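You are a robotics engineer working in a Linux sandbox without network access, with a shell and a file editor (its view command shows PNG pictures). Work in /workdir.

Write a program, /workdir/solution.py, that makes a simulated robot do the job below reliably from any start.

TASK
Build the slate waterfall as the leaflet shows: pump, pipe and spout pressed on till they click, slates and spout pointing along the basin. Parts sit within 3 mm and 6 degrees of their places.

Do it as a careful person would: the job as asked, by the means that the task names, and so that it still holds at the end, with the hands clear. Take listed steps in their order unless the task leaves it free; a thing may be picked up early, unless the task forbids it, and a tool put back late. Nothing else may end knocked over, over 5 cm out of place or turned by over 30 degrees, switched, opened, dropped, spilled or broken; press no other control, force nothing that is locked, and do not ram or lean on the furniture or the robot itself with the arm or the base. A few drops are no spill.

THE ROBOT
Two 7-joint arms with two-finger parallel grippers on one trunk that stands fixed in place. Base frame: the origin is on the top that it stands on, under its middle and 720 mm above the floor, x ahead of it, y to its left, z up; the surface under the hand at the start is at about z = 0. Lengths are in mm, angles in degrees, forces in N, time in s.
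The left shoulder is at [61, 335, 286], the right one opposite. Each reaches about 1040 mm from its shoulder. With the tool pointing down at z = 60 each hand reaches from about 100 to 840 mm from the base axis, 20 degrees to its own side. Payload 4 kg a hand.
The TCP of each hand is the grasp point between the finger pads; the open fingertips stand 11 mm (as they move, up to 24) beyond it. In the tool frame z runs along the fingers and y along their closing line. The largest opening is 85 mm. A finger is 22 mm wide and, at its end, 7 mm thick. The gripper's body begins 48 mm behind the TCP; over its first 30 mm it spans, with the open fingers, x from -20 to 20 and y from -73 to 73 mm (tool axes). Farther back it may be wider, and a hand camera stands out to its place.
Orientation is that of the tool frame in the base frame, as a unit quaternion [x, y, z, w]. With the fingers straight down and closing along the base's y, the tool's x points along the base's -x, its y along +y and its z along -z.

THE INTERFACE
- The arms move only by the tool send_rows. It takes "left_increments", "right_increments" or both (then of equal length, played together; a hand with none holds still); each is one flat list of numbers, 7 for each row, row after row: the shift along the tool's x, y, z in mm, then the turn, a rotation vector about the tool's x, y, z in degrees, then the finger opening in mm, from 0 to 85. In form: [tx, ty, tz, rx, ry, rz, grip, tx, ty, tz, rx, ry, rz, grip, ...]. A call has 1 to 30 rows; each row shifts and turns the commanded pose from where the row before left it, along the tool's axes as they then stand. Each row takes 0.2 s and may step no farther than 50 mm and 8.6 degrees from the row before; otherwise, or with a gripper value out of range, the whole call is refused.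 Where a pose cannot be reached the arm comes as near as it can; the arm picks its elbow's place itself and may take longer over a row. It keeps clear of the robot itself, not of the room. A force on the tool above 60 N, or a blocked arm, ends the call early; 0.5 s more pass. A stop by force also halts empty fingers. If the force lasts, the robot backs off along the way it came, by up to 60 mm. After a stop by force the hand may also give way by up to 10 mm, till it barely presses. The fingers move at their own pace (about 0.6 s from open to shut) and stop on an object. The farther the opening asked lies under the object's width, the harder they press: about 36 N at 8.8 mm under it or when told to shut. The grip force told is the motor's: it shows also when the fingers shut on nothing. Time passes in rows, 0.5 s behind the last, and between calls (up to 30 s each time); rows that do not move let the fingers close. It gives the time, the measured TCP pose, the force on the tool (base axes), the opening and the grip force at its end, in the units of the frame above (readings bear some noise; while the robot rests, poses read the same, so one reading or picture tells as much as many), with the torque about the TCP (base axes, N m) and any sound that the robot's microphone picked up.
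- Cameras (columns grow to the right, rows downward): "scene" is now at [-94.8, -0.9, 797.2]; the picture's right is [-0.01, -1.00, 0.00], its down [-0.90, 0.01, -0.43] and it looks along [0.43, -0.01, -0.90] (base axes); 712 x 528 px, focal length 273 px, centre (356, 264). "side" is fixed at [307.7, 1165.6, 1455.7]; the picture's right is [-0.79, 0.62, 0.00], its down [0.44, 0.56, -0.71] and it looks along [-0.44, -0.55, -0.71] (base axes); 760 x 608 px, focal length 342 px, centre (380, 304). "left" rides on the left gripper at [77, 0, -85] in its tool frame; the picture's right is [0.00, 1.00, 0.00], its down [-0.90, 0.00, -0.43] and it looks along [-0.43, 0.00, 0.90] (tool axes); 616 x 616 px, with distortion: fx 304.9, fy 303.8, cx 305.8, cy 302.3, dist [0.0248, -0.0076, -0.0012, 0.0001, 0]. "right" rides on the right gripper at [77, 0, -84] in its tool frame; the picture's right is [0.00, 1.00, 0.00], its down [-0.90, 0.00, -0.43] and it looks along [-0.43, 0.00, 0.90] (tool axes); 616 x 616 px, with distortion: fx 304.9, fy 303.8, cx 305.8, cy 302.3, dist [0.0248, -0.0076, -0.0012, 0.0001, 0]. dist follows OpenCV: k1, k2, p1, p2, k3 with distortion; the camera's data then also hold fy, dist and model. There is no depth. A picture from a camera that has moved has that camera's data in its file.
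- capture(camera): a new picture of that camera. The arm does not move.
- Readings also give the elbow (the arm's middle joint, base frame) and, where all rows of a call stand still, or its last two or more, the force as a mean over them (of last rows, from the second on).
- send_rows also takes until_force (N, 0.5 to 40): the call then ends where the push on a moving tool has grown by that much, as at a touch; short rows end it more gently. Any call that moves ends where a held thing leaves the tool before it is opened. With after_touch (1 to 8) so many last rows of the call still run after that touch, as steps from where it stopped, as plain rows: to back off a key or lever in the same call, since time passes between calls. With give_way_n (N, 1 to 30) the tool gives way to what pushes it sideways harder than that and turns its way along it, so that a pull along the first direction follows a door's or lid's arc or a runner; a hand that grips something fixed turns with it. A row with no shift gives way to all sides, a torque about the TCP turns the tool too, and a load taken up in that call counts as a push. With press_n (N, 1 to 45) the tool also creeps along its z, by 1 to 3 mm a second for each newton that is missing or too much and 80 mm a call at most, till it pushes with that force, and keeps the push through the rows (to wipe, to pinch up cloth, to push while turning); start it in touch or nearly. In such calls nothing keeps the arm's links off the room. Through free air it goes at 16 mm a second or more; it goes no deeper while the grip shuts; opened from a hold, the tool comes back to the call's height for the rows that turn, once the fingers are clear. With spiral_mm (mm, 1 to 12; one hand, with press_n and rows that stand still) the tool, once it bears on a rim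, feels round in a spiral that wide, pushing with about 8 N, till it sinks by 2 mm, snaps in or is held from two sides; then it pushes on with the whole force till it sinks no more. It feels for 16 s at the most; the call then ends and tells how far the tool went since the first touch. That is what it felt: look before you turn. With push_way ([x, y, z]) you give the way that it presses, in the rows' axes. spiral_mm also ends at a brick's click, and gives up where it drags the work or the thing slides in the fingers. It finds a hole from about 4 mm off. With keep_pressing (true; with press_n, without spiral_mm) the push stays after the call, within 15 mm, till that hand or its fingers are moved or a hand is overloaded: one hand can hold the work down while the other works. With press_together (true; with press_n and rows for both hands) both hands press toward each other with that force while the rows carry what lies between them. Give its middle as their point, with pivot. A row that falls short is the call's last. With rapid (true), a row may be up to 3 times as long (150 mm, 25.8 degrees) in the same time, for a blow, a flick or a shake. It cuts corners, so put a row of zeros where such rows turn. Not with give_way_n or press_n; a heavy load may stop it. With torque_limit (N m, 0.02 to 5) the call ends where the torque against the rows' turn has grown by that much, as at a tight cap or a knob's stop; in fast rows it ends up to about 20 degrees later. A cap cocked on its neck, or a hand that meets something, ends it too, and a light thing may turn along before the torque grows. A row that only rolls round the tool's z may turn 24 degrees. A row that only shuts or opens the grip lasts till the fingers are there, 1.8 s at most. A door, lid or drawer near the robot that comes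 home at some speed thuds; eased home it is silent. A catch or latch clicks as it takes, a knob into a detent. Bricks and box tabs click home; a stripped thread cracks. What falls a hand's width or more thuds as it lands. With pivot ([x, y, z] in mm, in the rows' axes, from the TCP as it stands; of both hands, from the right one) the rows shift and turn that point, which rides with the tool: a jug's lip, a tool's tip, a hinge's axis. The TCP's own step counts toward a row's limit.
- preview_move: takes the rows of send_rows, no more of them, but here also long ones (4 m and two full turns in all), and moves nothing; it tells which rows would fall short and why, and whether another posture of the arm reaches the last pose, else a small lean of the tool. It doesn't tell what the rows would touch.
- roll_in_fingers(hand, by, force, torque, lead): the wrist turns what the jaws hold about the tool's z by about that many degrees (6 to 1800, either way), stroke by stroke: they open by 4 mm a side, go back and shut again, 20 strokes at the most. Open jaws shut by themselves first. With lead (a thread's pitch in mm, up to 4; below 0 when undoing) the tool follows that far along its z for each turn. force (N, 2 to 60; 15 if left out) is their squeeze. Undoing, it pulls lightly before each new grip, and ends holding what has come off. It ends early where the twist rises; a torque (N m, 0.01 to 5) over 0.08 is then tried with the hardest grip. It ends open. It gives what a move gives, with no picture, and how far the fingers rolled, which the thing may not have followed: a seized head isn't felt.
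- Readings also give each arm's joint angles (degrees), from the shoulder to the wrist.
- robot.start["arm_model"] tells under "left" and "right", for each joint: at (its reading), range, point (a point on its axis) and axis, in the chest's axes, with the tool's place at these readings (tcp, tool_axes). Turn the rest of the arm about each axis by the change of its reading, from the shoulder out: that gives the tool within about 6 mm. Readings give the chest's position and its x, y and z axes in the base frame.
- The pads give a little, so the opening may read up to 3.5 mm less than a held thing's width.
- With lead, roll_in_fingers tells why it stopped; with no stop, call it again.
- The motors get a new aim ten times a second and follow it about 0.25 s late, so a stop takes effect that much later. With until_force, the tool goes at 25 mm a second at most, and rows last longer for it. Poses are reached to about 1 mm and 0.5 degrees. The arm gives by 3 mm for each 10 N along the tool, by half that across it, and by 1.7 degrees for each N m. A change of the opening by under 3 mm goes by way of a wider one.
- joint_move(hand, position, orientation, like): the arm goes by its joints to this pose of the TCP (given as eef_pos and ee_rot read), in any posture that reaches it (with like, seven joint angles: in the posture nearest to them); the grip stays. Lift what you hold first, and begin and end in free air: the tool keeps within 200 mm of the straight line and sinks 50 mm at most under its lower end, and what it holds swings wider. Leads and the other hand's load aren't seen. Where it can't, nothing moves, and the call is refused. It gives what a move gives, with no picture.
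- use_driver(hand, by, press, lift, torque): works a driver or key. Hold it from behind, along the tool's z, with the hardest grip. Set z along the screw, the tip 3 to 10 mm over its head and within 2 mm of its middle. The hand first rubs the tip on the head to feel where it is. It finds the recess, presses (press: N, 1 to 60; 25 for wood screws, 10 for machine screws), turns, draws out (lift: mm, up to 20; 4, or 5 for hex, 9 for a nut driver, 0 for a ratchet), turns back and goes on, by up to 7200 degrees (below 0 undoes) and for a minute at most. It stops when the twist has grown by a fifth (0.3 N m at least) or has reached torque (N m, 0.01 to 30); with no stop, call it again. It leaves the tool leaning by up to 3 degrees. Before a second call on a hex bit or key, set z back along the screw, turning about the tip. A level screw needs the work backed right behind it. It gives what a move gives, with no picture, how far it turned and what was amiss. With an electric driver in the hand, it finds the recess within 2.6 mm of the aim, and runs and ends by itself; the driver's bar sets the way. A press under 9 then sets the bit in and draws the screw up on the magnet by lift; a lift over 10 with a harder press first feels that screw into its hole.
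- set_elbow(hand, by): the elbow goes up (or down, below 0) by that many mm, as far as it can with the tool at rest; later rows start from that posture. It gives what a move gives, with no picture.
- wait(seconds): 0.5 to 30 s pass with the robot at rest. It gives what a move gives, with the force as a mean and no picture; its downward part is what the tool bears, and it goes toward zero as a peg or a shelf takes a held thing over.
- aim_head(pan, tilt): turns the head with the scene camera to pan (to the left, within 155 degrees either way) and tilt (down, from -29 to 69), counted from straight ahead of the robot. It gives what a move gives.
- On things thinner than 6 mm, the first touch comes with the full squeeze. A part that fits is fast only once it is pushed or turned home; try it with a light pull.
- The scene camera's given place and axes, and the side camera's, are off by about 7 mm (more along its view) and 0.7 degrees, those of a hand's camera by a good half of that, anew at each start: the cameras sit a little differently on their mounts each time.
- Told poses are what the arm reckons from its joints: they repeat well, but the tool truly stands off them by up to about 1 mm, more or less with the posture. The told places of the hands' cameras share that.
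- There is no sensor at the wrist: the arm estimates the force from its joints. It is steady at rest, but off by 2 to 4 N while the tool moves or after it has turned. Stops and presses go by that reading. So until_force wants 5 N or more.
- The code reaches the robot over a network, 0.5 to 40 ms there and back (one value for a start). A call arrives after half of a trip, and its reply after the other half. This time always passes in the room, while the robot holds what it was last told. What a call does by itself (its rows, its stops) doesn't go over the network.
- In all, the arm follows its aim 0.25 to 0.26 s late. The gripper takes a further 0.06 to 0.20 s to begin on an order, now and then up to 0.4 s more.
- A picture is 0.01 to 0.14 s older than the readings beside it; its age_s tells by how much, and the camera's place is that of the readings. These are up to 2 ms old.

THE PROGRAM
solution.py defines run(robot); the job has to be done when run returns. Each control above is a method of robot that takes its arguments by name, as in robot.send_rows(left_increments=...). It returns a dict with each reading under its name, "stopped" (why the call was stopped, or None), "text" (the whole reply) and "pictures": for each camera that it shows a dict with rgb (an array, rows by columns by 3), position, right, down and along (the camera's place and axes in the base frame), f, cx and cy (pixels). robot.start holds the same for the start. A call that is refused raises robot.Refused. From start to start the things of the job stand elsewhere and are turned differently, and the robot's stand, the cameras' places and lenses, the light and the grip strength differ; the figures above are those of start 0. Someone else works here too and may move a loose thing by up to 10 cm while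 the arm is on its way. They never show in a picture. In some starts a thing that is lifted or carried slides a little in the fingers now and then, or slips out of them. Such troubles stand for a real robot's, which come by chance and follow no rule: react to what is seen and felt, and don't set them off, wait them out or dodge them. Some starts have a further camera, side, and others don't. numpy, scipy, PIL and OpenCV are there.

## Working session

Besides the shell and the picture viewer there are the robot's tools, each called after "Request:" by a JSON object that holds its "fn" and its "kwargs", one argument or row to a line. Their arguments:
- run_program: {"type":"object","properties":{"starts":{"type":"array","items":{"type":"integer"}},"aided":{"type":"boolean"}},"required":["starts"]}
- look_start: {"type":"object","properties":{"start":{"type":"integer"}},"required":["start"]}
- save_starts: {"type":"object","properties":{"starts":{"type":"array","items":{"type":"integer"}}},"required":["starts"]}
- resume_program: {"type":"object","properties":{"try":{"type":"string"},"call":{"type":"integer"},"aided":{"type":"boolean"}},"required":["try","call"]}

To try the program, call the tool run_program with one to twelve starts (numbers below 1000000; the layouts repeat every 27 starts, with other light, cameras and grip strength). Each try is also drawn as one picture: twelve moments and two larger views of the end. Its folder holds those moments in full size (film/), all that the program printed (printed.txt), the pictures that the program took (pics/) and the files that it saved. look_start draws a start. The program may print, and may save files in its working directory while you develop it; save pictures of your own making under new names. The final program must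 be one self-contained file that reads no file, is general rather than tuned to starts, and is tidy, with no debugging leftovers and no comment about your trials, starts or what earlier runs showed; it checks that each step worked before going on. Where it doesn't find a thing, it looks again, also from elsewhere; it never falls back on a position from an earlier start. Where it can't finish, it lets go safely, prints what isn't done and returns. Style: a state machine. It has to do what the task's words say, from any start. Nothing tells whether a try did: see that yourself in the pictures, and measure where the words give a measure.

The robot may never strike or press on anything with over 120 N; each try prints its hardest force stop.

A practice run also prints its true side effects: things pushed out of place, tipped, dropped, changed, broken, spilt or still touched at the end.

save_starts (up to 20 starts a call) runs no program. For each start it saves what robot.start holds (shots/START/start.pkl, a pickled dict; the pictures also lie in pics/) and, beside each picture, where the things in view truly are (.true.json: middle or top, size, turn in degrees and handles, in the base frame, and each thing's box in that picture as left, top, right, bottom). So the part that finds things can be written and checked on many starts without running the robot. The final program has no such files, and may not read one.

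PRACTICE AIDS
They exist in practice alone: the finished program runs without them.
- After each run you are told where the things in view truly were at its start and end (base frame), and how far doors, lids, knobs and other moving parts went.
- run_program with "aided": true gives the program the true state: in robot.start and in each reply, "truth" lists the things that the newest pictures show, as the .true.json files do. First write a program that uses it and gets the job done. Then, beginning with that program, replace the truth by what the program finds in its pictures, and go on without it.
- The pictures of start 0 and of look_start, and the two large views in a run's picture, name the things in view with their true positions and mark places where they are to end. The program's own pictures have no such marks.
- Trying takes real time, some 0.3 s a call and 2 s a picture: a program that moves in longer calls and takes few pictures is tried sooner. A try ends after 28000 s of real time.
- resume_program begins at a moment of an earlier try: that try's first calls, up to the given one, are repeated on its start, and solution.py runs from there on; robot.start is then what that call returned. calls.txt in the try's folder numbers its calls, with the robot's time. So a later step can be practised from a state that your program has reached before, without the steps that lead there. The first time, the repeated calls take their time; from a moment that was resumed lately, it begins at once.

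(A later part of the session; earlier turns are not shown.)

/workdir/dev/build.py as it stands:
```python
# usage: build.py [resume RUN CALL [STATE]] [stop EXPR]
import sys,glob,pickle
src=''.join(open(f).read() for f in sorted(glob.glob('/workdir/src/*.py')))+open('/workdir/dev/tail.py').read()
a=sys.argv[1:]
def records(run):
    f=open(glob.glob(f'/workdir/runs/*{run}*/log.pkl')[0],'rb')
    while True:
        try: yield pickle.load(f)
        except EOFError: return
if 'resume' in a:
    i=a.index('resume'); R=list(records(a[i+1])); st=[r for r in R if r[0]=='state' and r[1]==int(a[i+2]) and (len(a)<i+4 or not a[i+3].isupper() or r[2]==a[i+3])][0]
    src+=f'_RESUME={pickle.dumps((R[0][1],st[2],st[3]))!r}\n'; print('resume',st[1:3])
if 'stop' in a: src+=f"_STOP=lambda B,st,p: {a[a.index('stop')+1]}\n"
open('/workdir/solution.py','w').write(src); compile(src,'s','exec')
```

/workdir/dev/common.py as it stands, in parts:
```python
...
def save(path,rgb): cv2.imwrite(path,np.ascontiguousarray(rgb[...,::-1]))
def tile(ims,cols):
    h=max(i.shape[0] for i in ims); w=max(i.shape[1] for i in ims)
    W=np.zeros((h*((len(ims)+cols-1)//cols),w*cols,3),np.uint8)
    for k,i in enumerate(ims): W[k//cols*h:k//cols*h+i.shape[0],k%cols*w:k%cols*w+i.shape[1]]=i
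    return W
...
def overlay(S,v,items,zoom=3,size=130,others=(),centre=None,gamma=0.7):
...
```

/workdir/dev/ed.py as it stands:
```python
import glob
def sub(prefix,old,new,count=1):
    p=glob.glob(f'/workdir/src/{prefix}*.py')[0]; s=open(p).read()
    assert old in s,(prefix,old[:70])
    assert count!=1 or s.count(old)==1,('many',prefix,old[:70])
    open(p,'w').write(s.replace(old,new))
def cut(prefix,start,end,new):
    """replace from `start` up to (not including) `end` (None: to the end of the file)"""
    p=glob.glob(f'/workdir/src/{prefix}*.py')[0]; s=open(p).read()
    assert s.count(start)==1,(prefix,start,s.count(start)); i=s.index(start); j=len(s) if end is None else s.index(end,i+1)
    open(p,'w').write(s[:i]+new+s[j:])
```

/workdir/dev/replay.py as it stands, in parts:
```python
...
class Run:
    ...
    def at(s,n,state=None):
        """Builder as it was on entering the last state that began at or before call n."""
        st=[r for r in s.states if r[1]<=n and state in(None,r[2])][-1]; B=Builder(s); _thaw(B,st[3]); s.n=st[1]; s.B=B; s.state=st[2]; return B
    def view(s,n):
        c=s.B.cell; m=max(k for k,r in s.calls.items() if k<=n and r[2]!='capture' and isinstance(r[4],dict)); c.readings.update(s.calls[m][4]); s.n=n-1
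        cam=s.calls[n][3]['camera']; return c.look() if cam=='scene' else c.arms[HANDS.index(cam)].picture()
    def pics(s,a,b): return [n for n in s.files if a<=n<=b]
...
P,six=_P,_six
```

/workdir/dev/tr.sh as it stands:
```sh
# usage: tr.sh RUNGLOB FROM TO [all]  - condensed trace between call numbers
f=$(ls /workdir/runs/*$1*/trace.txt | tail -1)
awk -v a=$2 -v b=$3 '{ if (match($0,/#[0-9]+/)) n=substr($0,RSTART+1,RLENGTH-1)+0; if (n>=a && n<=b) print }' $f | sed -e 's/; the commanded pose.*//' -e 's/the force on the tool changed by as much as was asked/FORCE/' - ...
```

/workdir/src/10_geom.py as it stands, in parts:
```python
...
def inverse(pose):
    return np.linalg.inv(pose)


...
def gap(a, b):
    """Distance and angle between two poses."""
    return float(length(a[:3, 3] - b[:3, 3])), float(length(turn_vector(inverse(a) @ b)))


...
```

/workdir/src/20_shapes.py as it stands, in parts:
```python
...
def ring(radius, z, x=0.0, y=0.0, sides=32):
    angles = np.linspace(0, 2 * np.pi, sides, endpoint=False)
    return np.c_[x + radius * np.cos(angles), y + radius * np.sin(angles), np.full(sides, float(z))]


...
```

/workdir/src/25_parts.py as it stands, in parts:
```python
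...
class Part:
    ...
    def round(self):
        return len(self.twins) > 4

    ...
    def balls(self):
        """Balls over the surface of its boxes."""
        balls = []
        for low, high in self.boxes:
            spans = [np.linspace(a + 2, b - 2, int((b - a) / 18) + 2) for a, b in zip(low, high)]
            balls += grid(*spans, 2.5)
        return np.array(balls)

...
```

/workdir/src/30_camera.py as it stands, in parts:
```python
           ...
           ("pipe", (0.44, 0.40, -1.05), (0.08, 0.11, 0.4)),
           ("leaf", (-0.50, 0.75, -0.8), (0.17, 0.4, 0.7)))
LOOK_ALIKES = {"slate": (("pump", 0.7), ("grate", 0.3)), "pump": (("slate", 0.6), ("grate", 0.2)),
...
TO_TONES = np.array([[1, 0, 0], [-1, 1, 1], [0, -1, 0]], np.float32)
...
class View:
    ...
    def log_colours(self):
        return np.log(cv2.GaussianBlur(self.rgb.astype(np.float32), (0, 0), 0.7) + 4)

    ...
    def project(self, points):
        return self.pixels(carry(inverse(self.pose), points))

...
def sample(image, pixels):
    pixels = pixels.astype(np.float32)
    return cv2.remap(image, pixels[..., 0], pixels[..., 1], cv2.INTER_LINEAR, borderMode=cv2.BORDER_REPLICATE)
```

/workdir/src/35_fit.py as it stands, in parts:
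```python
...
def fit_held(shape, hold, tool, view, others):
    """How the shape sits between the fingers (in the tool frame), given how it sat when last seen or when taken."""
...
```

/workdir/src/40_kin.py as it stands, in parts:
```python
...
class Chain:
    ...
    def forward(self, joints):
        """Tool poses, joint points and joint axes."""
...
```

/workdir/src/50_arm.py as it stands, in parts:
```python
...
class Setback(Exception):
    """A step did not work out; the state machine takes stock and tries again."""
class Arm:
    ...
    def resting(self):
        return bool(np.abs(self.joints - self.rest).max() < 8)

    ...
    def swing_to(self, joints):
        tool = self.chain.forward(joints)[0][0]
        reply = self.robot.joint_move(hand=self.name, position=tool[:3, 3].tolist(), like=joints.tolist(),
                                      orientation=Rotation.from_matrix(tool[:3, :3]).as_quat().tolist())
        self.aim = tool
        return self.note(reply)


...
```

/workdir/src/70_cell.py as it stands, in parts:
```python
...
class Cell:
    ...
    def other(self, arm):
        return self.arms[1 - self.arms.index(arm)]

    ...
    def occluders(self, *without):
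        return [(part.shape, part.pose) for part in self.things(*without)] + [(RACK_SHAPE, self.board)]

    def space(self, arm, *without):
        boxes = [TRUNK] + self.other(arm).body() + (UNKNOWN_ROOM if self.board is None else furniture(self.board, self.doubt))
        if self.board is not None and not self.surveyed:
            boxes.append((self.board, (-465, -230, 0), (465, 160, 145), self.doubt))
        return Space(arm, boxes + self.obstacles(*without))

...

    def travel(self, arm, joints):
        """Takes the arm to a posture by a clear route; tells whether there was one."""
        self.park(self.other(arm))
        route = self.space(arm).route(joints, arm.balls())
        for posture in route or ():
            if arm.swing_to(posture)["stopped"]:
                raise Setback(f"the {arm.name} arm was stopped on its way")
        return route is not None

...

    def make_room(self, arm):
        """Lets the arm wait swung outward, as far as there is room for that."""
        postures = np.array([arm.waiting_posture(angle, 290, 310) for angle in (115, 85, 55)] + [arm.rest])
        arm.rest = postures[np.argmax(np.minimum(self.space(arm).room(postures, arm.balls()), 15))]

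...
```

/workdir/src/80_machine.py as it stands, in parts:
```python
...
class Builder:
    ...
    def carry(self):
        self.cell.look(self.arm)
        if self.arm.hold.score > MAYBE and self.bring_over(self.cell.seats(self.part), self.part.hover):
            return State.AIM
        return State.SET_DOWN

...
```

```bash
cd /workdir/dev; cat > q9.py <<'E'
from replay import *
for name in sys.argv[1:]:
    R=Run(name); D=[]
    for n,r in R.calls.items():
        if r[2]=='joint_move' and isinstance(r[4],dict):
            d=np.array(r[4][r[3]['hand']+'_joint angles'])-r[3]['like']; D.append(np.abs(d).max())
            if D[-1]>6: print(n,np.round(r[3]['like']),d.round())
    print(np.percentile(D,[50,90,100]))
E
python3 q9.py 010_start54 010_start61 010_start66 | cut -c1-150 | head -40; bash tr.sh 010_start66 0 400 | cut -c1-170
```

```text
5 [ 12.  -4.  -8. 113.  -1.  70.  25.] [ 8. -0.  7.  0.  1.  0. -1.]
8 [-114.   -1.   -0.  107.   -0.   74.   -1.] [15. -0. 15.  0.  0. -0. -0.]
[ 3.76 11.49 15.38]
8 [-115.   -1.   -0.  107.   -0.   74.   -0.] [ 7. -0.  8.  0.  0.  0.  0.]
11 [ 14.   1.  -0. 123. -27.  53. -43.] [ 9. -0. 10.  0. -0.  0.  1.]
15 [ 62.   5.   0. 119.  26.  48. 147.] [-7.  0. -8. -0.  1.  0. -1.]
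17 [ 23.  -1.   0. 111.  -0.  71.  67.] [10. -0. 10.  0.  0.  0. -0.]
21 [-114.   -1.   -0.  107.   -0.   74.   -1.] [18. -1. 17.  1.  1. -0. -1.]
[ 2.62  9.97 17.78]
3 [ 44.  -1.   1. 118.  -0.  63.  92.] [ 8. -0.  8.  0.  0.  0. -0.]
[0.85 2.8  7.78]
CLEAR_VIEW basin #0 t=0
FIND_BENCH basin #5 t=19
#6 pic 1 scene
SURVEY basin #6 t=19
  sighting pump 0.65 [688.4,-469.3,-30.7] yaw -88.1 tilt 0.0
  sighting filter block 0.80 [768.1,-184.0,-23.0] yaw -105.9 tilt 0.0
  sighting pipe 0.76 [1015.1,-272.6,-29.5] yaw 42.7 tilt 0.0
  sighting grate 0.74 [946.6,-402.0,-30.0] yaw 179.9 tilt 0.0
  sighting long slate 0.71 [365.3,-187.5,-33.9] yaw 157.4 tilt 7.4
  sighting medium slate 0.78 [632.1,-167.0,-40.0] yaw -14.9 tilt 0.0
  sighting short slate 0.82 [402.9,-382.2,-30.9] yaw -14.6 tilt 0.0
  sighting spout 0.83 [306.1,-300.0,-29.9] yaw -65.2 tilt 0.0
  sighting first fern 0.68 [184.9,-336.7,-40.9] yaw 44.7 tilt 0.0
  sighting second fern 0.72 [295.7,-444.6,-30.7] yaw 67.0 tilt 0.0
CHOOSE basin #24 t=66
LOCATE pump #24 t=66
  sighting pump 0.72 [688.2,-469.1,-29.9] yaw -88.3 tilt 0.0
PLAN pump #29 t=96
  plan pump right aside 0 cost 1.7 w 34 open 52.0 tool [0.0,0.0,35.5] yaw -0.0 tilt 180.0
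PICK pump #29 t=96
#34 s r UF12 -> [688.4,-468.8,4.9] F[-0.5,-0.4,-0.6] w52.1  
CARRY pump #36 t=107
  held 0.86 moved [0.1,0.1,0.7,0.0,0.0,0.0]
AIM pump #39 t=115
  basin True [710.2,-347.1,-30.0] yaw 179.9 tilt 0.0
  goal-seat [-0.0,-0.0,0.0,0.0,0.0,-0.0]
LOWER pump #44 t=119
#46 s r UF12 -> [764.8,-365.3,33.1] F[0.2,-1.1,-2.9] w34.0  
#49 s r UF12 -> [765.7,-365.4,14.1] F[-0.8,-0.2,2.5] w34.0  
  left 0.4
PRESS pump #50 t=126
#51 s r {'press_n': 25.0} -> [765.0,-365.5,13.0] F[-12.4,0.8,21.3] w34.0  ['heard: snap']
RELEASE pump #51 t=128
VERIFY pump #53 t=131
  basin True [710.5,-347.1,-30.2] yaw 179.8 tilt 0.0
  in place pump True [0.1,-0.0,0.1,0.2,-0.1,-0.5]
CHOOSE pump #58 t=140
LOCATE filter block #58 t=140
  sighting filter block 0.87 [767.2,-184.0,-22.8] yaw 73.8 tilt 0.0
PLAN filter block #63 t=148
  plan filter block right aside 0 cost 1.4 w 36 open 54.0 tool [-2.3,0.0,20.1] yaw -0.0 tilt 170.0
PICK filter block #63 t=148
#68 s r UF12 -> [766.8,-186.5,-3.1] F[0.4,-0.6,0.4] w54.0  
CARRY filter block #70 t=160
AIM filter block #73 t=165
  basin True [710.3,-347.2,-30.2] yaw 179.9 tilt 0.0
  goal-seat [-0.0,0.0,0.0,0.0,-0.0,-0.0]
LOWER filter block #78 t=169
#80 s r UF12 -> [719.9,-365.5,34.8] F[1.9,-0.7,-1.5] w35.9  
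#83 s r UF12 -> [720.7,-365.6,14.9] F[-2.4,1.3,4.4] w35.9  
  left -0.2
RELEASE filter block #84 t=175
VERIFY filter block #86 t=178
  basin True [710.4,-347.2,-30.1] yaw 179.9 tilt 0.0
  in place filter block True [-0.2,0.1,-0.5,0.1,-0.0,-0.3]
CHOOSE filter block #91 t=187
LOCATE pipe #91 t=187
  sighting pipe 0.72 [1015.1,-271.9,97.3] yaw 132.3 tilt 179.5
PLAN pipe #95 t=195
  plan pipe right aside 0 cost 4.2 w 14 open 32.0 tool [3.0,5.1,105.0] yaw -120.0 tilt 130.0
PICK pipe #95 t=195
#100 s r UF12 -> [1008.9,-272.9,75.0] F[1.8,0.3,0.1] w31.6  
CARRY pipe #102 t=210
AIM pipe #105 t=216
  held 0.33 moved [-0.0,0.0,-0.0,0.0,0.0,0.0]
  held 0.33 moved [0.0,0.0,0.0,0.0,0.0,0.0]
  held 0.35 moved [-0.0,0.0,-0.0,0.0,0.0,0.0]
  basin True [711.3,-346.5,-29.9] yaw 180.0 tilt 0.0
  goal-seat [0.0,-0.2,-0.0,-0.0,0.0,0.0]
LOWER pipe #110 t=220
#112 s r UF12 -> [759.9,-363.2,135.8] F[-1.0,-0.1,-0.9] w13.5  
  held 0.31 moved [-0.0,0.0,-0.0,0.0,0.0,0.0]
#115 s r UF12 -> [759.7,-363.6,112.7] F[-1.9,-0.8,3.8] w13.5  
  held 0.35 moved [-0.0,0.0,-0.0,0.0,0.0,0.0]
  left 1.2
PRESS pipe #116 t=228
#117 s r {'press_n': 25.0} -> [759.7,-363.5,111.4] F[-12.0,-0.5,21.4] w13.5  ['heard: snap']
RELEASE pipe #117 t=229
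VERIFY pipe #119 t=232
  basin True [711.0,-347.1,-29.9] yaw 179.9 tilt 0.0
  in place pipe True [-0.0,0.1,-0.3,-0.1,0.2,-0.0]
CHOOSE pipe #123 t=241
LOCATE grate #123 t=241
  sighting grate 0.80 [946.7,-402.1,-30.2] yaw 179.8 tilt 0.0
PLAN grate #127 t=248
  plan grate right aside 0 cost 4.8 w 34 open 52.0 tool [7.3,18.0,30.4] yaw 180.0 tilt 140.0
PICK grate #127 t=248
#133 s r UF12 -> [939.1,-420.1,-0.1] F[0.7,-0.7,-1.5] w52.4  
CARRY grate #135 t=267
AIM grate #138 t=273
  basin True [710.8,-346.5,-29.9] yaw -179.9 tilt 0.0
  goal-seat [0.3,0.3,-0.0,0.0,0.0,-0.0]
LOWER grate #143 t=278
#147 s r UF12 -> [703.1,-364.7,158.7] F[-0.2,-1.3,-0.6] w34.0  
  left 110.7
#149 s r UF12 -> [704.3,-365.3,47.8] F[-0.6,-0.1,2.6] w34.0  
  left 0.1
RELEASE grate #150 t=290
VERIFY grate #152 t=294
  basin True [710.9,-346.8,-30.0] yaw 179.9 tilt 0.0
  in place grate True [-1.0,0.0,-0.1,-0.1,0.2,0.3]
CHOOSE grate #158 t=307
LOCATE long slate #158 t=307
  sighting long slate 0.83 [364.0,-187.9,-32.9] yaw 157.6 tilt 7.3
PLAN long slate #162 t=313
  plan long slate right aside 0 cost 1.4 w 56 open 74.0 tool [40.2,0.0,23.5] yaw 180.0 tilt 180.0
PICK long slate #162 t=313
#167 s r UF12 -> [326.5,-169.9,-11.6] F[-1.5,-0.3,-0.5] w74.5  
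CARRY long slate #169 t=325
AIM long slate #172 t=332
  basin True [710.6,-346.9,-30.0] yaw 179.9 tilt 0.0
  goal-seat [0.5,0.3,-0.0,0.0,-0.0,0.0]
LOWER long slate #177 t=337
#181 s r UF12 -> [724.6,-365.8,152.1] F[-0.1,-1.0,-4.3] w55.9  
  left 87.4
#183 s r UF12 -> [725.9,-365.4,64.6] F[3.7,0.5,4.5] w55.9  
  left -0.0
RELEASE long slate #184 t=348
VERIFY long slate #186 t=352
  basin True [710.8,-347.1,-30.0] yaw 179.9 tilt 0.0
  in place long slate True [0.1,0.0,0.5,-0.5,-0.1,-0.1]
CHOOSE long slate #190 t=360
LOCATE medium slate #190 t=360
  sighting medium slate 0.83 [631.5,-166.8,-39.8] yaw -14.8 tilt 0.0
PLAN medium slate #194 t=367
  plan medium slate right aside 0 cost 5.4 w 50 open 68.0 tool [28.3,0.0,32.9] yaw 180.0 tilt 170.0
PICK medium slate #194 t=367
#199 s r UF12 -> [658.7,-174.1,-6.6] F[1.7,2.0,0.8] w68.3  
CARRY medium slate #201 t=387
AIM medium slate #204 t=396
  basin True [710.8,-346.6,-30.1] yaw 179.9 tilt 0.0
  goal-seat [0.4,0.3,-0.0,0.0,-0.0,0.0]
LOWER medium slate #209 t=401
#213 s r UF12 -> [736.7,-365.2,161.7] F[-0.3,0.3,-2.9] w50.0  
  left 67.6
#215 s r UF12 -> [737.3,-364.8,94.1] F[0.6,-0.3,3.0] w50.0  
  left 0.0
RELEASE medium slate #216 t=411
VERIFY medium slate #218 t=414
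  basin True [710.8,-346.9,-30.1] yaw 179.9 tilt 0.0
  in place medium slate True [0.5,-1.0,0.5,-0.1,0.0,0.0]
CHOOSE medium slate #222 t=422
LOCATE short slate #222 t=422
  sighting short slate 0.85 [402.4,-382.1,-29.9] yaw -14.9 tilt 0.0
PLAN short slate #226 t=429
  plan short slate right aside 0 cost 2.8 w 44 open 62.0 tool [10.8,0.0,26.5] yaw 180.0 tilt 170.0
PICK short slate #226 t=429
#231 s r UF12 -> [412.8,-385.1,-3.1] F[0.1,1.0,-0.6] w62.4  
CARRY short slate #233 t=444
AIM short slate #236 t=455
  basin True [710.8,-346.8,-30.1] yaw 179.9 tilt 0.0
  goal-seat [0.1,0.2,-0.0,-0.0,-0.0,-0.0]
LOWER short slate #241 t=458
#245 s r UF12 -> [754.9,-364.9,155.7] F[0.7,-0.6,-2.1] w44.0  
  left 45.7
#247 s r UF12 -> [755.3,-364.7,110.0] F[-0.8,-2.0,3.8] w44.0  
  left 0.0
RELEASE short slate #248 t=467
VERIFY short slate #250 t=470
  basin True [710.9,-346.8,-30.0] yaw 179.9 tilt 0.0
  in place short slate True [-0.1,-0.7,0.7,-0.1,-0.2,0.3]
CHOOSE short slate #255 t=479
LOCATE spout #255 t=479
  sighting spout 0.84 [305.1,-300.2,-30.4] yaw -65.0 tilt 0.0
PLAN spout #259 t=487
  plan spout right aside 0 cost 5.0 w 22 open 32.0 tool [4.6,-0.0,28.7] yaw -0.0 tilt 160.0
PICK spout #259 t=487
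#264 s r UF12 -> [306.9,-304.0,-2.0] F[0.4,2.0,2.7] w32.1  
CARRY spout #266 t=504
AIM spout #269 t=514
  basin True [710.6,-347.2,-30.1] yaw 179.9 tilt 0.0
  goal-seat [-0.1,-0.1,-0.1,-0.0,0.0,-0.0]
LOWER spout #274 t=517
#278 s r UF12 -> [761.2,-365.2,152.2] F[-0.9,0.2,4.5] w22.4  ['heard: snap']
PRESS spout #278 t=523
RELEASE spout #278 t=523
VERIFY spout #280 t=526
  basin True [711.1,-347.2,-29.9] yaw 179.9 tilt 0.0
  in place spout True [0.6,-0.2,0.4,0.0,-0.0,0.2]
CHOOSE spout #284 t=535
LOCATE first fern #284 t=535
  sighting first fern 0.73 [184.2,-337.1,-39.6] yaw 178.2 tilt 0.0
PLAN first fern #288 t=544
  plan first fern right aside 1 cost 1.5 w 39 open 57.0 tool [-7.7,-2.1,46.8] yaw -165.0 tilt 150.0
PICK first fern #288 t=544
#293 s r UF12 -> [191.5,-335.0,6.4] F[-0.5,2.0,1.7] w57.2  
SET_DOWN first fern #295 t=564
#301 s r UF12 -> [413.9,-264.8,16.4] F[-1.4,-0.1,5.2] w38.9  
CHOOSE first fern #303 t=576
LOCATE first fern #303 t=576
  sighting first fern 0.76 [406.5,-266.5,-29.8] yaw 167.5 tilt 0.0
PLAN first fern #307 t=581
  plan first fern right aside 0 cost 3.3 w 39 open 57.0 tool [-2.9,-1.6,51.7] yaw -150.0 tilt 170.0
PICK first fern #307 t=581
#312 s r UF12 -> [409.2,-266.1,21.5] F[1.5,0.8,0.2] w57.2  
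CARRY first fern #314 t=594
AIM first fern #317 t=602
  basin True [710.4,-347.1,-30.0] yaw 179.9 tilt 0.0
  goal-seat [-0.9,0.1,-0.2,0.0,0.0,0.0]
LOWER first fern #322 t=606
#326 s r UF12 -> [767.8,-303.7,49.0] F[-2.2,0.6,2.1] w38.9  
  left 0.6
RELEASE first fern #327 t=613
VERIFY first fern #329 t=617
  basin True [710.5,-346.8,-30.0] yaw 179.9 tilt 0.0
  in place first fern True [-1.1,-0.1,0.5,-0.0,-0.4,0.0]
CHOOSE first fern #333 t=628
LOCATE second fern #333 t=628
  sighting second fern 0.75 [295.4,-445.3,-29.2] yaw 140.3 tilt 0.0
PLAN second fern #338 t=637
  plan second fern right aside 0 cost 4.8 w 39 open 57.0 tool [-3.2,-5.6,50.8] yaw -120.0 tilt 160.0
PICK second fern #338 t=637
#343 s r UF12 -> [301.4,-442.7,21.0] F[0.6,-0.1,-1.5] w57.5  
CARRY second fern #345 t=652
AIM second fern #348 t=657
  basin True [710.6,-347.5,-29.9] yaw 179.8 tilt 0.0
  goal-seat [-0.6,0.3,0.0,0.0,0.0,-0.0]
LOWER second fern #353 t=660
#357 s r UF12 -> [652.5,-302.1,48.4] F[-0.8,-0.1,4.1] w38.3  
  left 0.3
RELEASE second fern #358 t=666
VERIFY second fern #360 t=670
  basin True [710.4,-347.2,-30.0] yaw 179.9 tilt 0.0
  in place second fern True [-0.6,0.5,0.3,-0.2,-0.1,0.0]
CHOOSE second fern #364 t=676
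REVIEW second fern #364 t=676
  basin True [710.8,-346.7,-29.9] yaw 179.9 tilt 0.0
  in place grate True [-1.0,-0.1,0.1,-0.1,0.0,0.3]
  in place long slate True [-0.1,-0.0,-0.1,-0.2,-0.1,0.0]
  in place medium slate True [0.3,-0.8,0.3,-0.0,-0.0,-0.2]
  in place short slate True [-0.4,-0.6,0.2,-0.1,-0.1,0.3]
  in place spout True [0.3,0.2,0.2,-0.0,-0.1,0.1]
  in place first fern True [-1.0,-0.1,0.2,0.0,-0.3,-0.0]
  in place second fern True [-0.4,0.6,0.1,-0.2,-0.1,0.0]
WIND_UP second fern #370 t=687
!! The waterfall is built.
!! t=691 pics=130
```

```bash
cd /workdir/dev; cat > e1.py <<'E'
from ed import *
sub('50','return bool(np.abs(self.joints - self.rest).max() < 8)','return max(gap(*self.chain.forward([self.joints, self.rest])[0])) < 15')
cut('70','    def travel(self','    def make_room','''    def follow_route(self, arm, joints):
        """Takes the arm to a posture by a clear route; tells whether there was one."""
        route = self.space(arm).route(joints, arm.balls())
        for posture in route or ():
            if arm.swing_to(posture)["stopped"]:
                raise Setback(f"the {arm.name} arm was stopped on its way")
        return route is not None

    def park(self, arm):
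        if not (arm.resting or self.follow_route(arm, arm.rest)):
            raise Setback(f"the {arm.name} arm has no clear way back")

    def travel(self, arm, joints):
        self.park(self.other(arm))
        return self.follow_route(arm, joints)

''')
E
python3 e1.py; cat > held.py <<'E'
# held.py RUN call call ... : overlays of the held part
from replay import *
R=Run(sys.argv[1]); ims=[]; want=list(map(int,sys.argv[2:]))
for w in want:
    B=R.at(w-1); a=B.arm; hold=a.hold
    for n in R.pics(R.n+1,w):
        v=R.view(n); tool=v.told@inverse(a.camera); hold=fit_held(B.part.shape,hold,tool,v,B.cell.occluders())
    px=v.project(carry(tool@hold.pose,B.part.shape.corners)).clip(0,616); size=np.ptp(px,axis=0).max()+90
    ims.append(overlay(S,v,[(B.part.shape,tool@hold.pose)],zoom=500/size,size=size,centre=(px.min(0)+px.max(0))/2,others=B.cell.occluders())); print(w,round(hold.score,2),six(hold.pose))
save('/tmp/a.png',tile(ims,min(3,len(ims))))
E
python3 held.py 010_start66 103 106 116; cd ..; python3 dev/build.py
```

```text
103 0.73 [-76.7, -0.1, 72.6, -66.8, 115.6, -31.1]
106 0.33 [-76.7, -0.1, 72.6, -66.8, 115.6, -31.1]
116 0.35 [-76.7, -0.1, 72.6, -66.8, 115.6, -31.0]
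```

View /tmp/a.png

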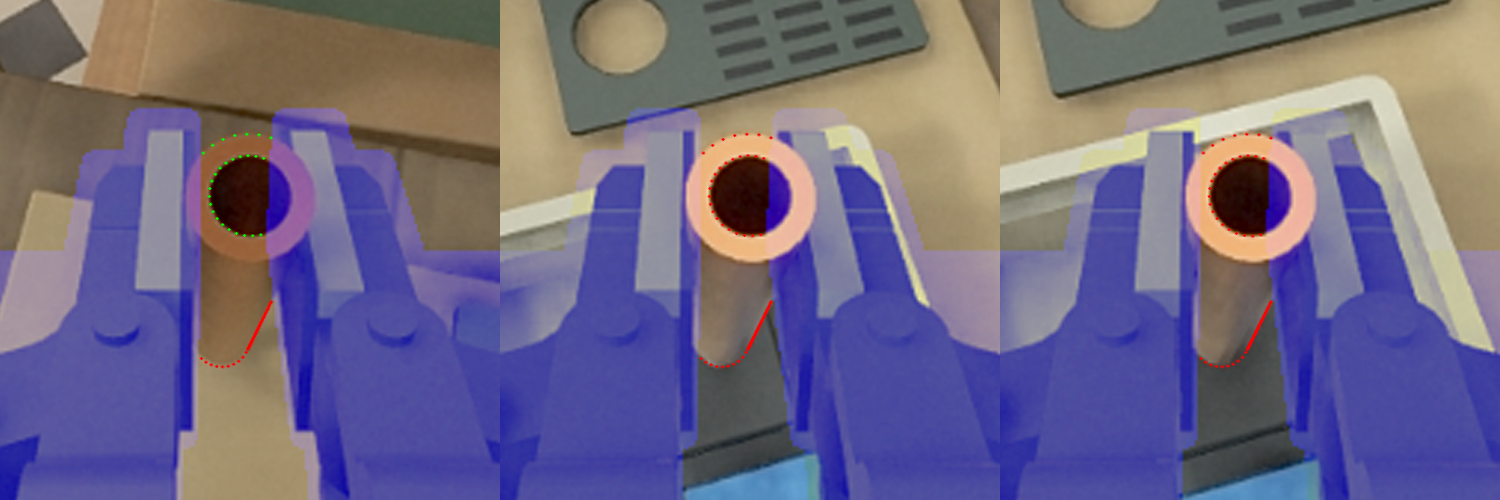

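```bash
cd /workdir/dev; cat > q9.py <<'E'
from replay import *
R=Run('010_start66'); B=R.at(105); a=B.arm
for n in (106,116):
    v=R.view(n); px=v.project(carry(v.told@inverse(a.camera)@a.hold.pose,ring(5.7,129.5))); print(np.median(sample(v.rgb,px[None])[0],axis=0),np.median((sample(v.log_colours(),px[None])[0]-a.mount.white)@TO_TONES,axis=0))
E
python3 q9.py
```

```text
[231.5 158.   93. ] [0.23 0.12 0.07]
[234. 154.  87.] [0.27 0.16 0.05]
```

```bash
cd /workdir/dev; python3 - <<'E'
from ed import *
sub('30','''           ("leaf", (-0.50''','''           ("pipe", (0.29, 0.19, 0.0), (0.05, 0.08, 0.2)),
           ("leaf", (-0.50''')
E
cd ..; python3 dev/build.py
```

```text
(no output)
```

Request:
{"fn": "run_program", "kwargs": {
  "starts": [54,61,57,63,68,77],
  "aided": true
}}

```text
start 54: the program ran to its end; ended at 922 s after 455 calls; force stops 0; side effects: none; picture: runs/011_start54/film.png
truly, at the start (base frame, mm): filter block middle [170.0, 216.0, 17.0], turned 37.0 degrees; basin grate middle [402.0, 345.0, 22.0], turned -90.0 degrees; long slate middle [165.0, -147.0, 10.0], turned 76.0 degrees; medium slate middle [347.0, -188.0, 21.0], turned -90.0 degrees; short slate middle [452.0, -408.0, 19.0], turned -100.0 degrees; potted button fern middle [382.0, -280.0, 56.0], turned 154.0 degrees; potted button fern middle [277.0, -441.0, 41.0], turned -25.0 degrees; water pump middle [214.0, 379.0, 30.0], turned -105.0 degrees; riser pipe middle [272.0, 415.0, 75.0], turned -90.0 degrees; brass spout middle [440.0, -184.0, 24.0], turned -21.0 degrees; waterfall basin middle [347.0, 110.0, 38.0], turned -90.0 degrees; wooden shirt tray middle [565.0, -25.0, 609.0], turned -90.0 degrees; folded yellow t-shirt middle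 [566.0, -25.0, 616.0], turned -91.0 degrees; slate waterfall board middle [347.0, 25.0, 16.0], turned -90.0 degrees; folded yellow t-shirt middle [568.0, -28.0, 637.0], turned -89.0 degrees; slate waterfall leaflet middle [602.0, -115.0, 133.0], turned -90.0 degrees
truly, at the end (base frame, mm): filter block middle [365.0, 122.0, 35.0], turned 89.0 degrees; basin grate middle [348.0, 109.0, 70.0], turned -90.0 degrees; long slate middle [365.0, 120.0, 91.0], turned -90.0 degrees; medium slate middle [365.0, 137.0, 112.0], turned -90.0 degrees; short slate middle [365.0, 153.0, 134.0], turned -90.0 degrees; potted button fern middle [307.0, 168.0, 83.0], turned -98.0 degrees; potted button fern middle [308.0, 48.0, 83.0], turned -68.0 degrees; riser pipe middle [365.0, 165.0, 111.0], turned 138.0 degrees; brass spout middle [365.0, 151.0, 177.0], turned -90.0 degrees; plant guide card middle [-76.0, -781.0, 109.0], turned -158.0 degrees; crumpled paper towel middle [-58.0, -876.0, 129.0], turned -168.0 degrees; clip jar middle [-40.0, -868.0, 123.0], turned 88.0 degrees; paper napkin middle [-95.0, -808.0, 40.0], its own corners [[-15.0, -719.0, 40.0], [-185.0, -727.0, 40.0], [-176.0, -897.0, 40.0], [-6.0, -888.0, 40.0]], 100% lying open; kitchen scale middle [270.0, 670.0, 169.0], turned -90.0 degrees; plastic beaker middle [-221.0, -844.0, 81.0], turned 180.0 degrees; saucers drawer middle [205.0, 759.0, 15.0], slid to 0.0 (shut 0.0, open 270.0)
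truly, parts that move: dial turns from 0 (shut) to 355 (open) degrees: 0 at the start, 0 to 0 on the way, 0 at the end; clip jar lid turns from 0 (shut) to 220 (open) degrees: 220 at the start, 220 to 220 on the way, 220 at the end; kitchen scale tare button slides from 0 (shut) to 2 (open) mm: -0 at the start, -0 to -0 on the way, -0 at the end; saucers drawer slides from 0 (shut) to 270 (open) mm: 0 at the start, 0 to 0 on the way, 0 at the end; clip jar clip turns from 0 (shut) to 150 (open) degrees: 150 at the start, 150 to 150 on the way, 150 at the end
#455 The waterfall is built.
#455 t=922 pics=145 cpu=151 real=1399

start 61: the program ran to its end; ended at 403 s after 167 calls; force stops 0; side effects: wf filter is still touched; picture: runs/011_start61/film.png
truly, at the start (base frame, mm): filter block middle [175.0, 93.0, 12.0], turned -144.0 degrees; basin grate middle [402.0, 345.0, 22.0], turned -90.0 degrees; long slate middle [198.0, -298.0, 19.0], turned 169.0 degrees; medium slate middle [347.0, -188.0, 21.0], turned -90.0 degrees; short slate middle [431.0, -172.0, 21.0], turned -90.0 degrees; potted button fern middle [424.0, -97.0, 56.0], turned 20.0 degrees; potted button fern middle [322.0, -440.0, 42.0], turned 75.0 degrees; water pump middle [184.0, 358.0, 25.0], turned 64.0 degrees; riser pipe middle [272.0, 415.0, 75.0], turned -90.0 degrees; brass spout middle [437.0, -316.0, 24.0], turned -23.0 degrees; wooden shirt tray middle [565.0, -25.0, 609.0], turned -90.0 degrees; waterfall basin middle [347.0, 110.0, 38.0], turned -90.0 degrees; folded yellow t-shirt middle [568.0, -28.0, 637.0], turned -89.0 degrees; slate waterfall board middle [347.0, 25.0, 16.0], turned -90.0 degrees; slate waterfall leaflet middle [602.0,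 -115.0, 133.0], turned -90.0 degrees
truly, at the end (base frame, mm): filter block middle [175.0, 93.0, 57.0], turned 22.0 degrees; basin grate middle [402.0, 345.0, 22.0], turned -90.0 degrees; long slate middle [198.0, -298.0, 19.0], turned 169.0 degrees; medium slate middle [347.0, -188.0, 21.0], turned -90.0 degrees; short slate middle [431.0, -172.0, 21.0], turned -90.0 degrees; potted button fern middle [424.0, -97.0, 56.0], turned 20.0 degrees; potted button fern middle [322.0, -440.0, 42.0], turned 75.0 degrees; water pump middle [365.0, 165.0, 38.0], turned 90.0 degrees; riser pipe middle [272.0, 415.0, 75.0], turned -90.0 degrees; brass spout middle [437.0, -316.0, 24.0], turned -23.0 degrees; waterfall basin middle [347.0, 110.0, 38.0], turned -90.0 degrees; slate waterfall board middle [347.0, 25.0, 16.0], turned -90.0 degrees; walnut plinth middle [297.0, 25.0, -237.0], turned -90.0 degrees; kitchen scale middle [270.0, 670.0, 169.0], turned -90.0 degrees; glazed fern case board middle [317.0, 25.0, -249.0], turned -90.0 degrees; grooved post middle [232.0, 370.0, -177.0], turned -90.0 degrees
truly, parts that move: dial turns from 0 (shut) to 355 (open) degrees: 0 at the start, 0 to 0 on the way, 0 at the end; clip jar lid turns from 0 (shut) to 220 (open) degrees: 220 at the start, 220 to 220 on the way, 220 at the end; kitchen scale tare button slides from 0 (shut) to 2 (open) mm: -0 at the start, -0 to -0 on the way, -0 at the end; saucers drawer slides from 0 (shut) to 270 (open) mm: 0 at the start, 0 to 0 on the way, 0 at the end
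#161 SET_DOWN: there is no place to put the filter block down
#162 SET_DOWN: there is no place to put the filter block down
#163 SET_DOWN: there is no place to put the filter block down
#164 SET_DOWN: there is no place to put the filter block down
#165 SET_DOWN: there is no place to put the filter block down
#166 SET_DOWN: there is no place to put the filter block down
#167 SET_DOWN: there is no place to put the filter block down
#167 stopped by harness
#167 t=401 pics=54 cpu=79 real=622

start 57: the program ran to its end; ended at 235 s after 89 calls; force stops 0; side effects: none; picture: runs/011_start57/film.png
truly, at the start (base frame, mm): filter block middle [209.0, 419.0, 27.0], turned -54.0 degrees; basin grate middle [402.0, 345.0, 22.0], turned -90.0 degrees; long slate middle [263.0, -205.0, 20.0], turned -90.0 degrees; medium slate middle [347.0, -188.0, 21.0], turned -90.0 degrees; short slate middle [430.0, -203.0, 21.0], turned 62.0 degrees; potted button fern middle [340.0, -287.0, 56.0], turned -102.0 degrees; potted button fern middle [429.0, -76.0, 56.0], turned -101.0 degrees; water pump middle [179.0, 308.0, 25.0], turned -16.0 degrees; riser pipe middle [272.0, 415.0, 75.0], turned -90.0 degrees; brass spout middle [385.0, -427.0, 14.0], turned 9.0 degrees; waterfall basin middle [347.0, 110.0, 38.0], turned -90.0 degrees; wooden shirt tray middle [565.0, -25.0, 609.0], turned -90.0 degrees; folded yellow t-shirt middle [566.0, -25.0, 616.0], turned -91.0 degrees; folded yellow t-shirt middle [568.0, -28.0, 637.0], turned -89.0 degrees; slate waterfall leaflet middle [601.0, -117.0, 133.0], turned -91.0 degrees; slate waterfall board middle [347.0, 25.0, 16.0], turned -90.0 degrees
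truly, at the end (base frame, mm): filter block middle [209.0, 419.0, 27.0], turned -54.0 degrees; basin grate middle [402.0, 345.0, 22.0], turned -90.0 degrees; long slate middle [263.0, -205.0, 20.0], turned -90.0 degrees; medium slate middle [347.0, -188.0, 21.0], turned -90.0 degrees; short slate middle [430.0, -203.0, 21.0], turned 62.0 degrees; potted button fern middle [340.0, -287.0, 56.0], turned -102.0 degrees; potted button fern middle [429.0, -76.0, 56.0], turned -101.0 degrees; water pump middle [365.0, 165.0, 38.0], turned 90.0 degrees; riser pipe middle [272.0, 415.0, 75.0], turned -90.0 degrees; waterfall basin middle [347.0, 110.0, 38.0], turned -90.0 degrees; slate waterfall board middle [347.0, 25.0, 16.0], turned -90.0 degrees; kitchen scale tare button middle [184.0, 615.0, 179.0], slid to -0.0 (shut 0.0, open 2.0); yellow t-shirt middle [610.0, 279.0, 32.0], its own corners (two of the hem, then the upper outer ends) [[531.0, 275.0, 1.0], [603.0, 283.0, 1.0], [659.0, 181.0, 1.0], [555.0, 356.0, 1.0]], the middle of its top edge [694.0, 257.0, 5.0], 20% lying open; slate waterfall leaflet middle [601.0, -117.0, 133.0], turned -91.0 degrees; kitchen scale middle [270.0, 670.0, 169.0], turned -90.0 degrees; walnut plinth middle [297.0, 25.0, -237.0], turned -90.0 degrees
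truly, parts that move: dial turns from 0 (shut) to 355 (open) degrees: 0 at the start, 0 to 0 on the way, 0 at the end; clip jar lid turns from 0 (shut) to 220 (open) degrees: 220 at the start, 220 to 220 on the way, 220 at the end; kitchen scale tare button slides from 0 (shut) to 2 (open) mm: -0 at the start, -0 to -0 on the way, -0 at the end; saucers drawer slides from 0 (shut) to 270 (open) mm: 0 at the start, 0 to 0 on the way, 0 at the end
#89 LOCATE: the right arm has no clear way back
#89 LOCATE: the right arm has no clear way back
#89 LOCATE: the right arm has no clear way back
#89 LOCATE: the right arm has no clear way back
#89 LOCATE: the right arm has no clear way back
#89 LOCATE: the right arm has no clear way back
#89 LOCATE: the right arm has no clear way back
#89 LOCATE: the right arm has no clear way back
#89 stopped by harness
#89 t=234 pics=29 cpu=60 real=378

start 63: the program ran to its end; ended at 192 s after 84 calls; force stops 0; side effects: wf pump is still touched; picture: runs/011_start63/film.png
truly, at the start (base frame, mm): filter block middle [459.0, 217.0, 27.0], turned 122.0 degrees; basin grate middle [402.0, 345.0, 22.0], turned -90.0 degrees; long slate middle [347.0, -290.0, 20.0], turned -174.0 degrees; medium slate middle [347.0, -188.0, 21.0], turned -90.0 degrees; short slate middle [203.0, -328.0, 20.0], turned -122.0 degrees; potted button fern middle [167.0, -121.0, 46.0], turned -42.0 degrees; potted button fern middle [366.0, -415.0, 46.0], turned 53.0 degrees; water pump middle [223.0, 444.0, 30.0], turned -108.0 degrees; riser pipe middle [272.0, 415.0, 75.0], turned -90.0 degrees; brass spout middle [284.0, -401.0, 14.0], turned 129.0 degrees; waterfall basin middle [347.0, 110.0, 38.0], turned -90.0 degrees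; wooden shirt tray middle [565.0, -25.0, 609.0], turned -90.0 degrees; folded yellow t-shirt middle [566.0, -25.0, 616.0], turned -91.0 degrees; slate waterfall board middle [347.0, 25.0, 16.0], turned -90.0 degrees; folded yellow t-shirt middle [568.0, -28.0, 637.0], turned -89.0 degrees; slate waterfall leaflet middle [602.0, -115.0, 133.0], turned -90.0 degrees
truly, at the end (base frame, mm): filter block middle [459.0, 217.0, 27.0], turned 122.0 degrees; basin grate middle [402.0, 345.0, 22.0], turned -90.0 degrees; long slate middle [347.0, -290.0, 20.0], turned -174.0 degrees; medium slate middle [347.0, -188.0, 21.0], turned -90.0 degrees; short slate middle [203.0, -328.0, 20.0], turned -122.0 degrees; potted button fern middle [167.0, -121.0, 46.0], turned -42.0 degrees; potted button fern middle [366.0, -415.0, 46.0], turned 53.0 degrees; water pump middle [223.0, 374.0, 194.0], turned -107.0 degrees; riser pipe middle [272.0, 415.0, 75.0], turned -90.0 degrees; brass spout middle [284.0, -401.0, 14.0], turned 129.0 degrees; kitchen scale tare button middle [184.0, 615.0, 179.0], slid to -0.0 (shut 0.0, open 2.0); kitchen scale middle [270.0, 670.0, 169.0], turned -90.0 degrees; waterfall basin middle [347.0, 110.0, 38.0], turned -90.0 degrees; dial middle [560.0, 600.0, 208.0], turned to 0.0 degrees (shut 0.0, open 355.0); kitchen timer middle [560.0, 600.0, 177.0], turned -90.0 degrees; slate waterfall board middle [347.0, 25.0, 16.0], turned -90.0 degrees
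truly, parts that move: dial turns from 0 (shut) to 355 (open) degrees: 0 at the start, 0 to 0 on the way, 0 at the end; clip jar lid turns from 0 (shut) to 220 (open) degrees: 220 at the start, 220 to 220 on the way, 220 at the end; kitchen scale tare button slides from 0 (shut) to 2 (open) mm: -0 at the start, -0 to -0 on the way, -0 at the end; saucers drawer slides from 0 (shut) to 270 (open) mm: 0 at the start, 0 to 0 on the way, 0 at the end
#70 SET_DOWN: it found no way there; nothing moved
#72 SET_DOWN: it found no way there; nothing moved
#74 SET_DOWN: it found no way there; nothing moved
#76 SET_DOWN: it found no way there; nothing moved
#78 SET_DOWN: it found no way there; nothing moved
#80 SET_DOWN: it found no way there; nothing moved
#82 SET_DOWN: it found no way there; nothing moved
#84 SET_DOWN: it found no way there; nothing moved
#84 stopped by harness
#84 t=187 pics=28 cpu=45 real=305

start 68: the program ran to its end; ended at 920 s after 476 calls; force stops 0; side effects: none; picture: runs/011_start68/film.png
truly, at the start (base frame, mm): filter block middle [186.0, 133.0, 22.0], turned -123.0 degrees; basin grate middle [402.0, 345.0, 22.0], turned -90.0 degrees; long slate middle [263.0, -205.0, 20.0], turned -90.0 degrees; medium slate middle [347.0, -188.0, 21.0], turned -90.0 degrees; short slate middle [178.0, -254.0, 17.0], turned -21.0 degrees; potted button fern middle [177.0, -163.0, 46.0], turned -82.0 degrees; potted button fern middle [453.0, -343.0, 56.0], turned 32.0 degrees; water pump middle [464.0, 89.0, 30.0], turned 73.0 degrees; riser pipe middle [272.0, 415.0, 75.0], turned -90.0 degrees; brass spout middle [277.0, -419.0, 14.0], turned 139.0 degrees; waterfall basin middle [347.0, 110.0, 38.0], turned -90.0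 degrees; slate waterfall leaflet middle [602.0, -115.0, 133.0], turned -90.0 degrees; slate waterfall board middle [347.0, 25.0, 16.0], turned -90.0 degrees; wooden shirt tray middle [565.0, -25.0, 609.0], turned -90.0 degrees; folded yellow t-shirt middle [566.0, -25.0, 616.0], turned -91.0 degrees; folded yellow t-shirt middle [568.0, -28.0, 637.0], turned -89.0 degrees
truly, at the end (base frame, mm): filter block middle [365.0, 123.0, 35.0], turned -90.0 degrees; basin grate middle [347.0, 110.0, 70.0], turned -90.0 degrees; long slate middle [365.0, 121.0, 91.0], turned -90.0 degrees; medium slate middle [366.0, 139.0, 112.0], turned -90.0 degrees; short slate middle [365.0, 154.0, 134.0], turned -90.0 degrees; potted button fern middle [307.0, 49.0, 83.0], turned -5.0 degrees; potted button fern middle [308.0, 170.0, 83.0], turned -93.0 degrees; water pump middle [365.0, 165.0, 38.0], turned 90.0 degrees; brass spout middle [365.0, 151.0, 177.0], turned -90.0 degrees; plant guide card middle [-76.0, -781.0, 109.0], turned -158.0 degrees; crumpled paper towel middle [-58.0, -876.0, 129.0], turned -168.0 degrees; clip jar middle [-40.0, -868.0, 123.0], turned 88.0 degrees; paper napkin middle [-95.0, -808.0, 40.0], its own corners [[-15.0, -719.0, 40.0], [-185.0, -727.0, 40.0], [-176.0, -897.0, 40.0], [-6.0, -888.0, 40.0]], 100% lying open; kitchen scale middle [270.0, 670.0, 169.0], turned -90.0 degrees; plastic beaker middle [-221.0, -844.0, 81.0], turned 180.0 degrees; saucers drawer middle [205.0, 759.0, 15.0], slid to 0.0 (shut 0.0, open 270.0)
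truly, parts that move: dial turns from 0 (shut) to 355 (open) degrees: 0 at the start, 0 to 0 on the way, 0 at the end; clip jar lid turns from 0 (shut) to 220 (open) degrees: 220 at the start, 220 to 220 on the way, 220 at the end; kitchen scale tare button slides from 0 (shut) to 2 (open) mm: -0 at the start, -0 to -0 on the way, -0 at the end; saucers drawer slides from 0 (shut) to 270 (open) mm: 0 at the start, 0 to 0 on the way, 0 at the end
#124 CARRY: the pipe slipped out of the fingers
#125 LOCATE: the left arm was stopped on its way
#246 CARRY: the medium slate slipped out of the fingers
#338 PICK: the spout slipped out of the fingers
#339 LOCATE: the left arm was stopped on its way
#476 The waterfall is built.
#476 t=920 pics=145 cpu=143 real=1366

start 77: the program ran to its end; ended at 973 s after 492 calls; force stops 0; side effects: none; picture: runs/011_start77/film.png
truly, at the start (base frame, mm): filter block middle [181.0, 209.0, 17.0], turned -120.0 degrees; basin grate middle [402.0, 345.0, 22.0], turned -90.0 degrees; long slate middle [263.0, -205.0, 20.0], turned -90.0 degrees; medium slate middle [383.0, -211.0, 21.0], turned 102.0 degrees; short slate middle [433.0, -99.0, 21.0], turned -82.0 degrees; potted button fern middle [410.0, -418.0, 46.0], turned 117.0 degrees; potted button fern middle [158.0, -358.0, 24.0], turned 110.0 degrees; water pump middle [183.0, 417.0, 25.0], turned -75.0 degrees; riser pipe middle [272.0, 415.0, 75.0], turned -90.0 degrees; brass spout middle [193.0, -241.0, 14.0], turned -64.0 degrees; slate waterfall leaflet middle [602.0, -115.0, 133.0], turned -90.0 degrees; waterfall basin middle [347.0, 110.0, 38.0], turned -90.0 degrees; wooden shirt tray middle [565.0, -25.0, 609.0], turned -90.0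 degrees; folded yellow t-shirt middle [566.0, -25.0, 616.0], turned -91.0 degrees; folded yellow t-shirt middle [568.0, -28.0, 637.0], turned -89.0 degrees; slate waterfall board middle [347.0, 25.0, 16.0], turned -90.0 degrees
truly, at the end (base frame, mm): filter block middle [365.0, 123.0, 35.0], turned -90.0 degrees; basin grate middle [347.0, 110.0, 70.0], turned -90.0 degrees; long slate middle [365.0, 121.0, 91.0], turned -90.0 degrees; medium slate middle [366.0, 138.0, 112.0], turned -90.0 degrees; short slate middle [366.0, 154.0, 134.0], turned -90.0 degrees; potted button fern middle [307.0, 169.0, 83.0], turned -6.0 degrees; potted button fern middle [308.0, 48.0, 83.0], turned -92.0 degrees; water pump middle [365.0, 165.0, 38.0], turned 90.0 degrees; riser pipe middle [365.0, 165.0, 111.0], turned 143.0 degrees; brass spout middle [365.0, 151.0, 177.0], turned -90.0 degrees; plant guide card middle [-75.0, -781.0, 109.0], turned -158.0 degrees; clip jar lid middle [-125.0, -865.0, 159.0], turned to 220.0 degrees (shut 0.0, open 220.0); long tweezers middle [-28.0, -879.0, 165.0], turned -159.0 degrees; planting stick middle [-17.0, -879.0, 159.0], turned -158.0 degrees; crumpled paper towel middle [-57.0, -876.0, 129.0], turned -168.0 degrees; clip jar middle [-39.0, -868.0, 123.0], turned 88.0 degrees
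truly, parts that move: dial turns from 0 (shut) to 355 (open) degrees: 0 at the start, 0 to 0 on the way, 0 at the end; clip jar lid turns from 0 (shut) to 220 (open) degrees: 220 at the start, 220 to 220 on the way, 220 at the end; clip jar clip turns from 0 (shut) to 150 (open) degrees: 150 at the start, 150 to 150 on the way, 150 at the end; kitchen scale tare button slides from 0 (shut) to 2 (open) mm: -0 at the start, -0 to -0 on the way, -0 at the end; saucers drawer slides from 0 (shut) to 270 (open) mm: 0 at the start, 0 to 0 on the way, 0 at the end
#63 PICK: the fingers did not get to the pump
#492 The waterfall is built.
#492 t=973 pics=150 cpu=161 real=1512
```

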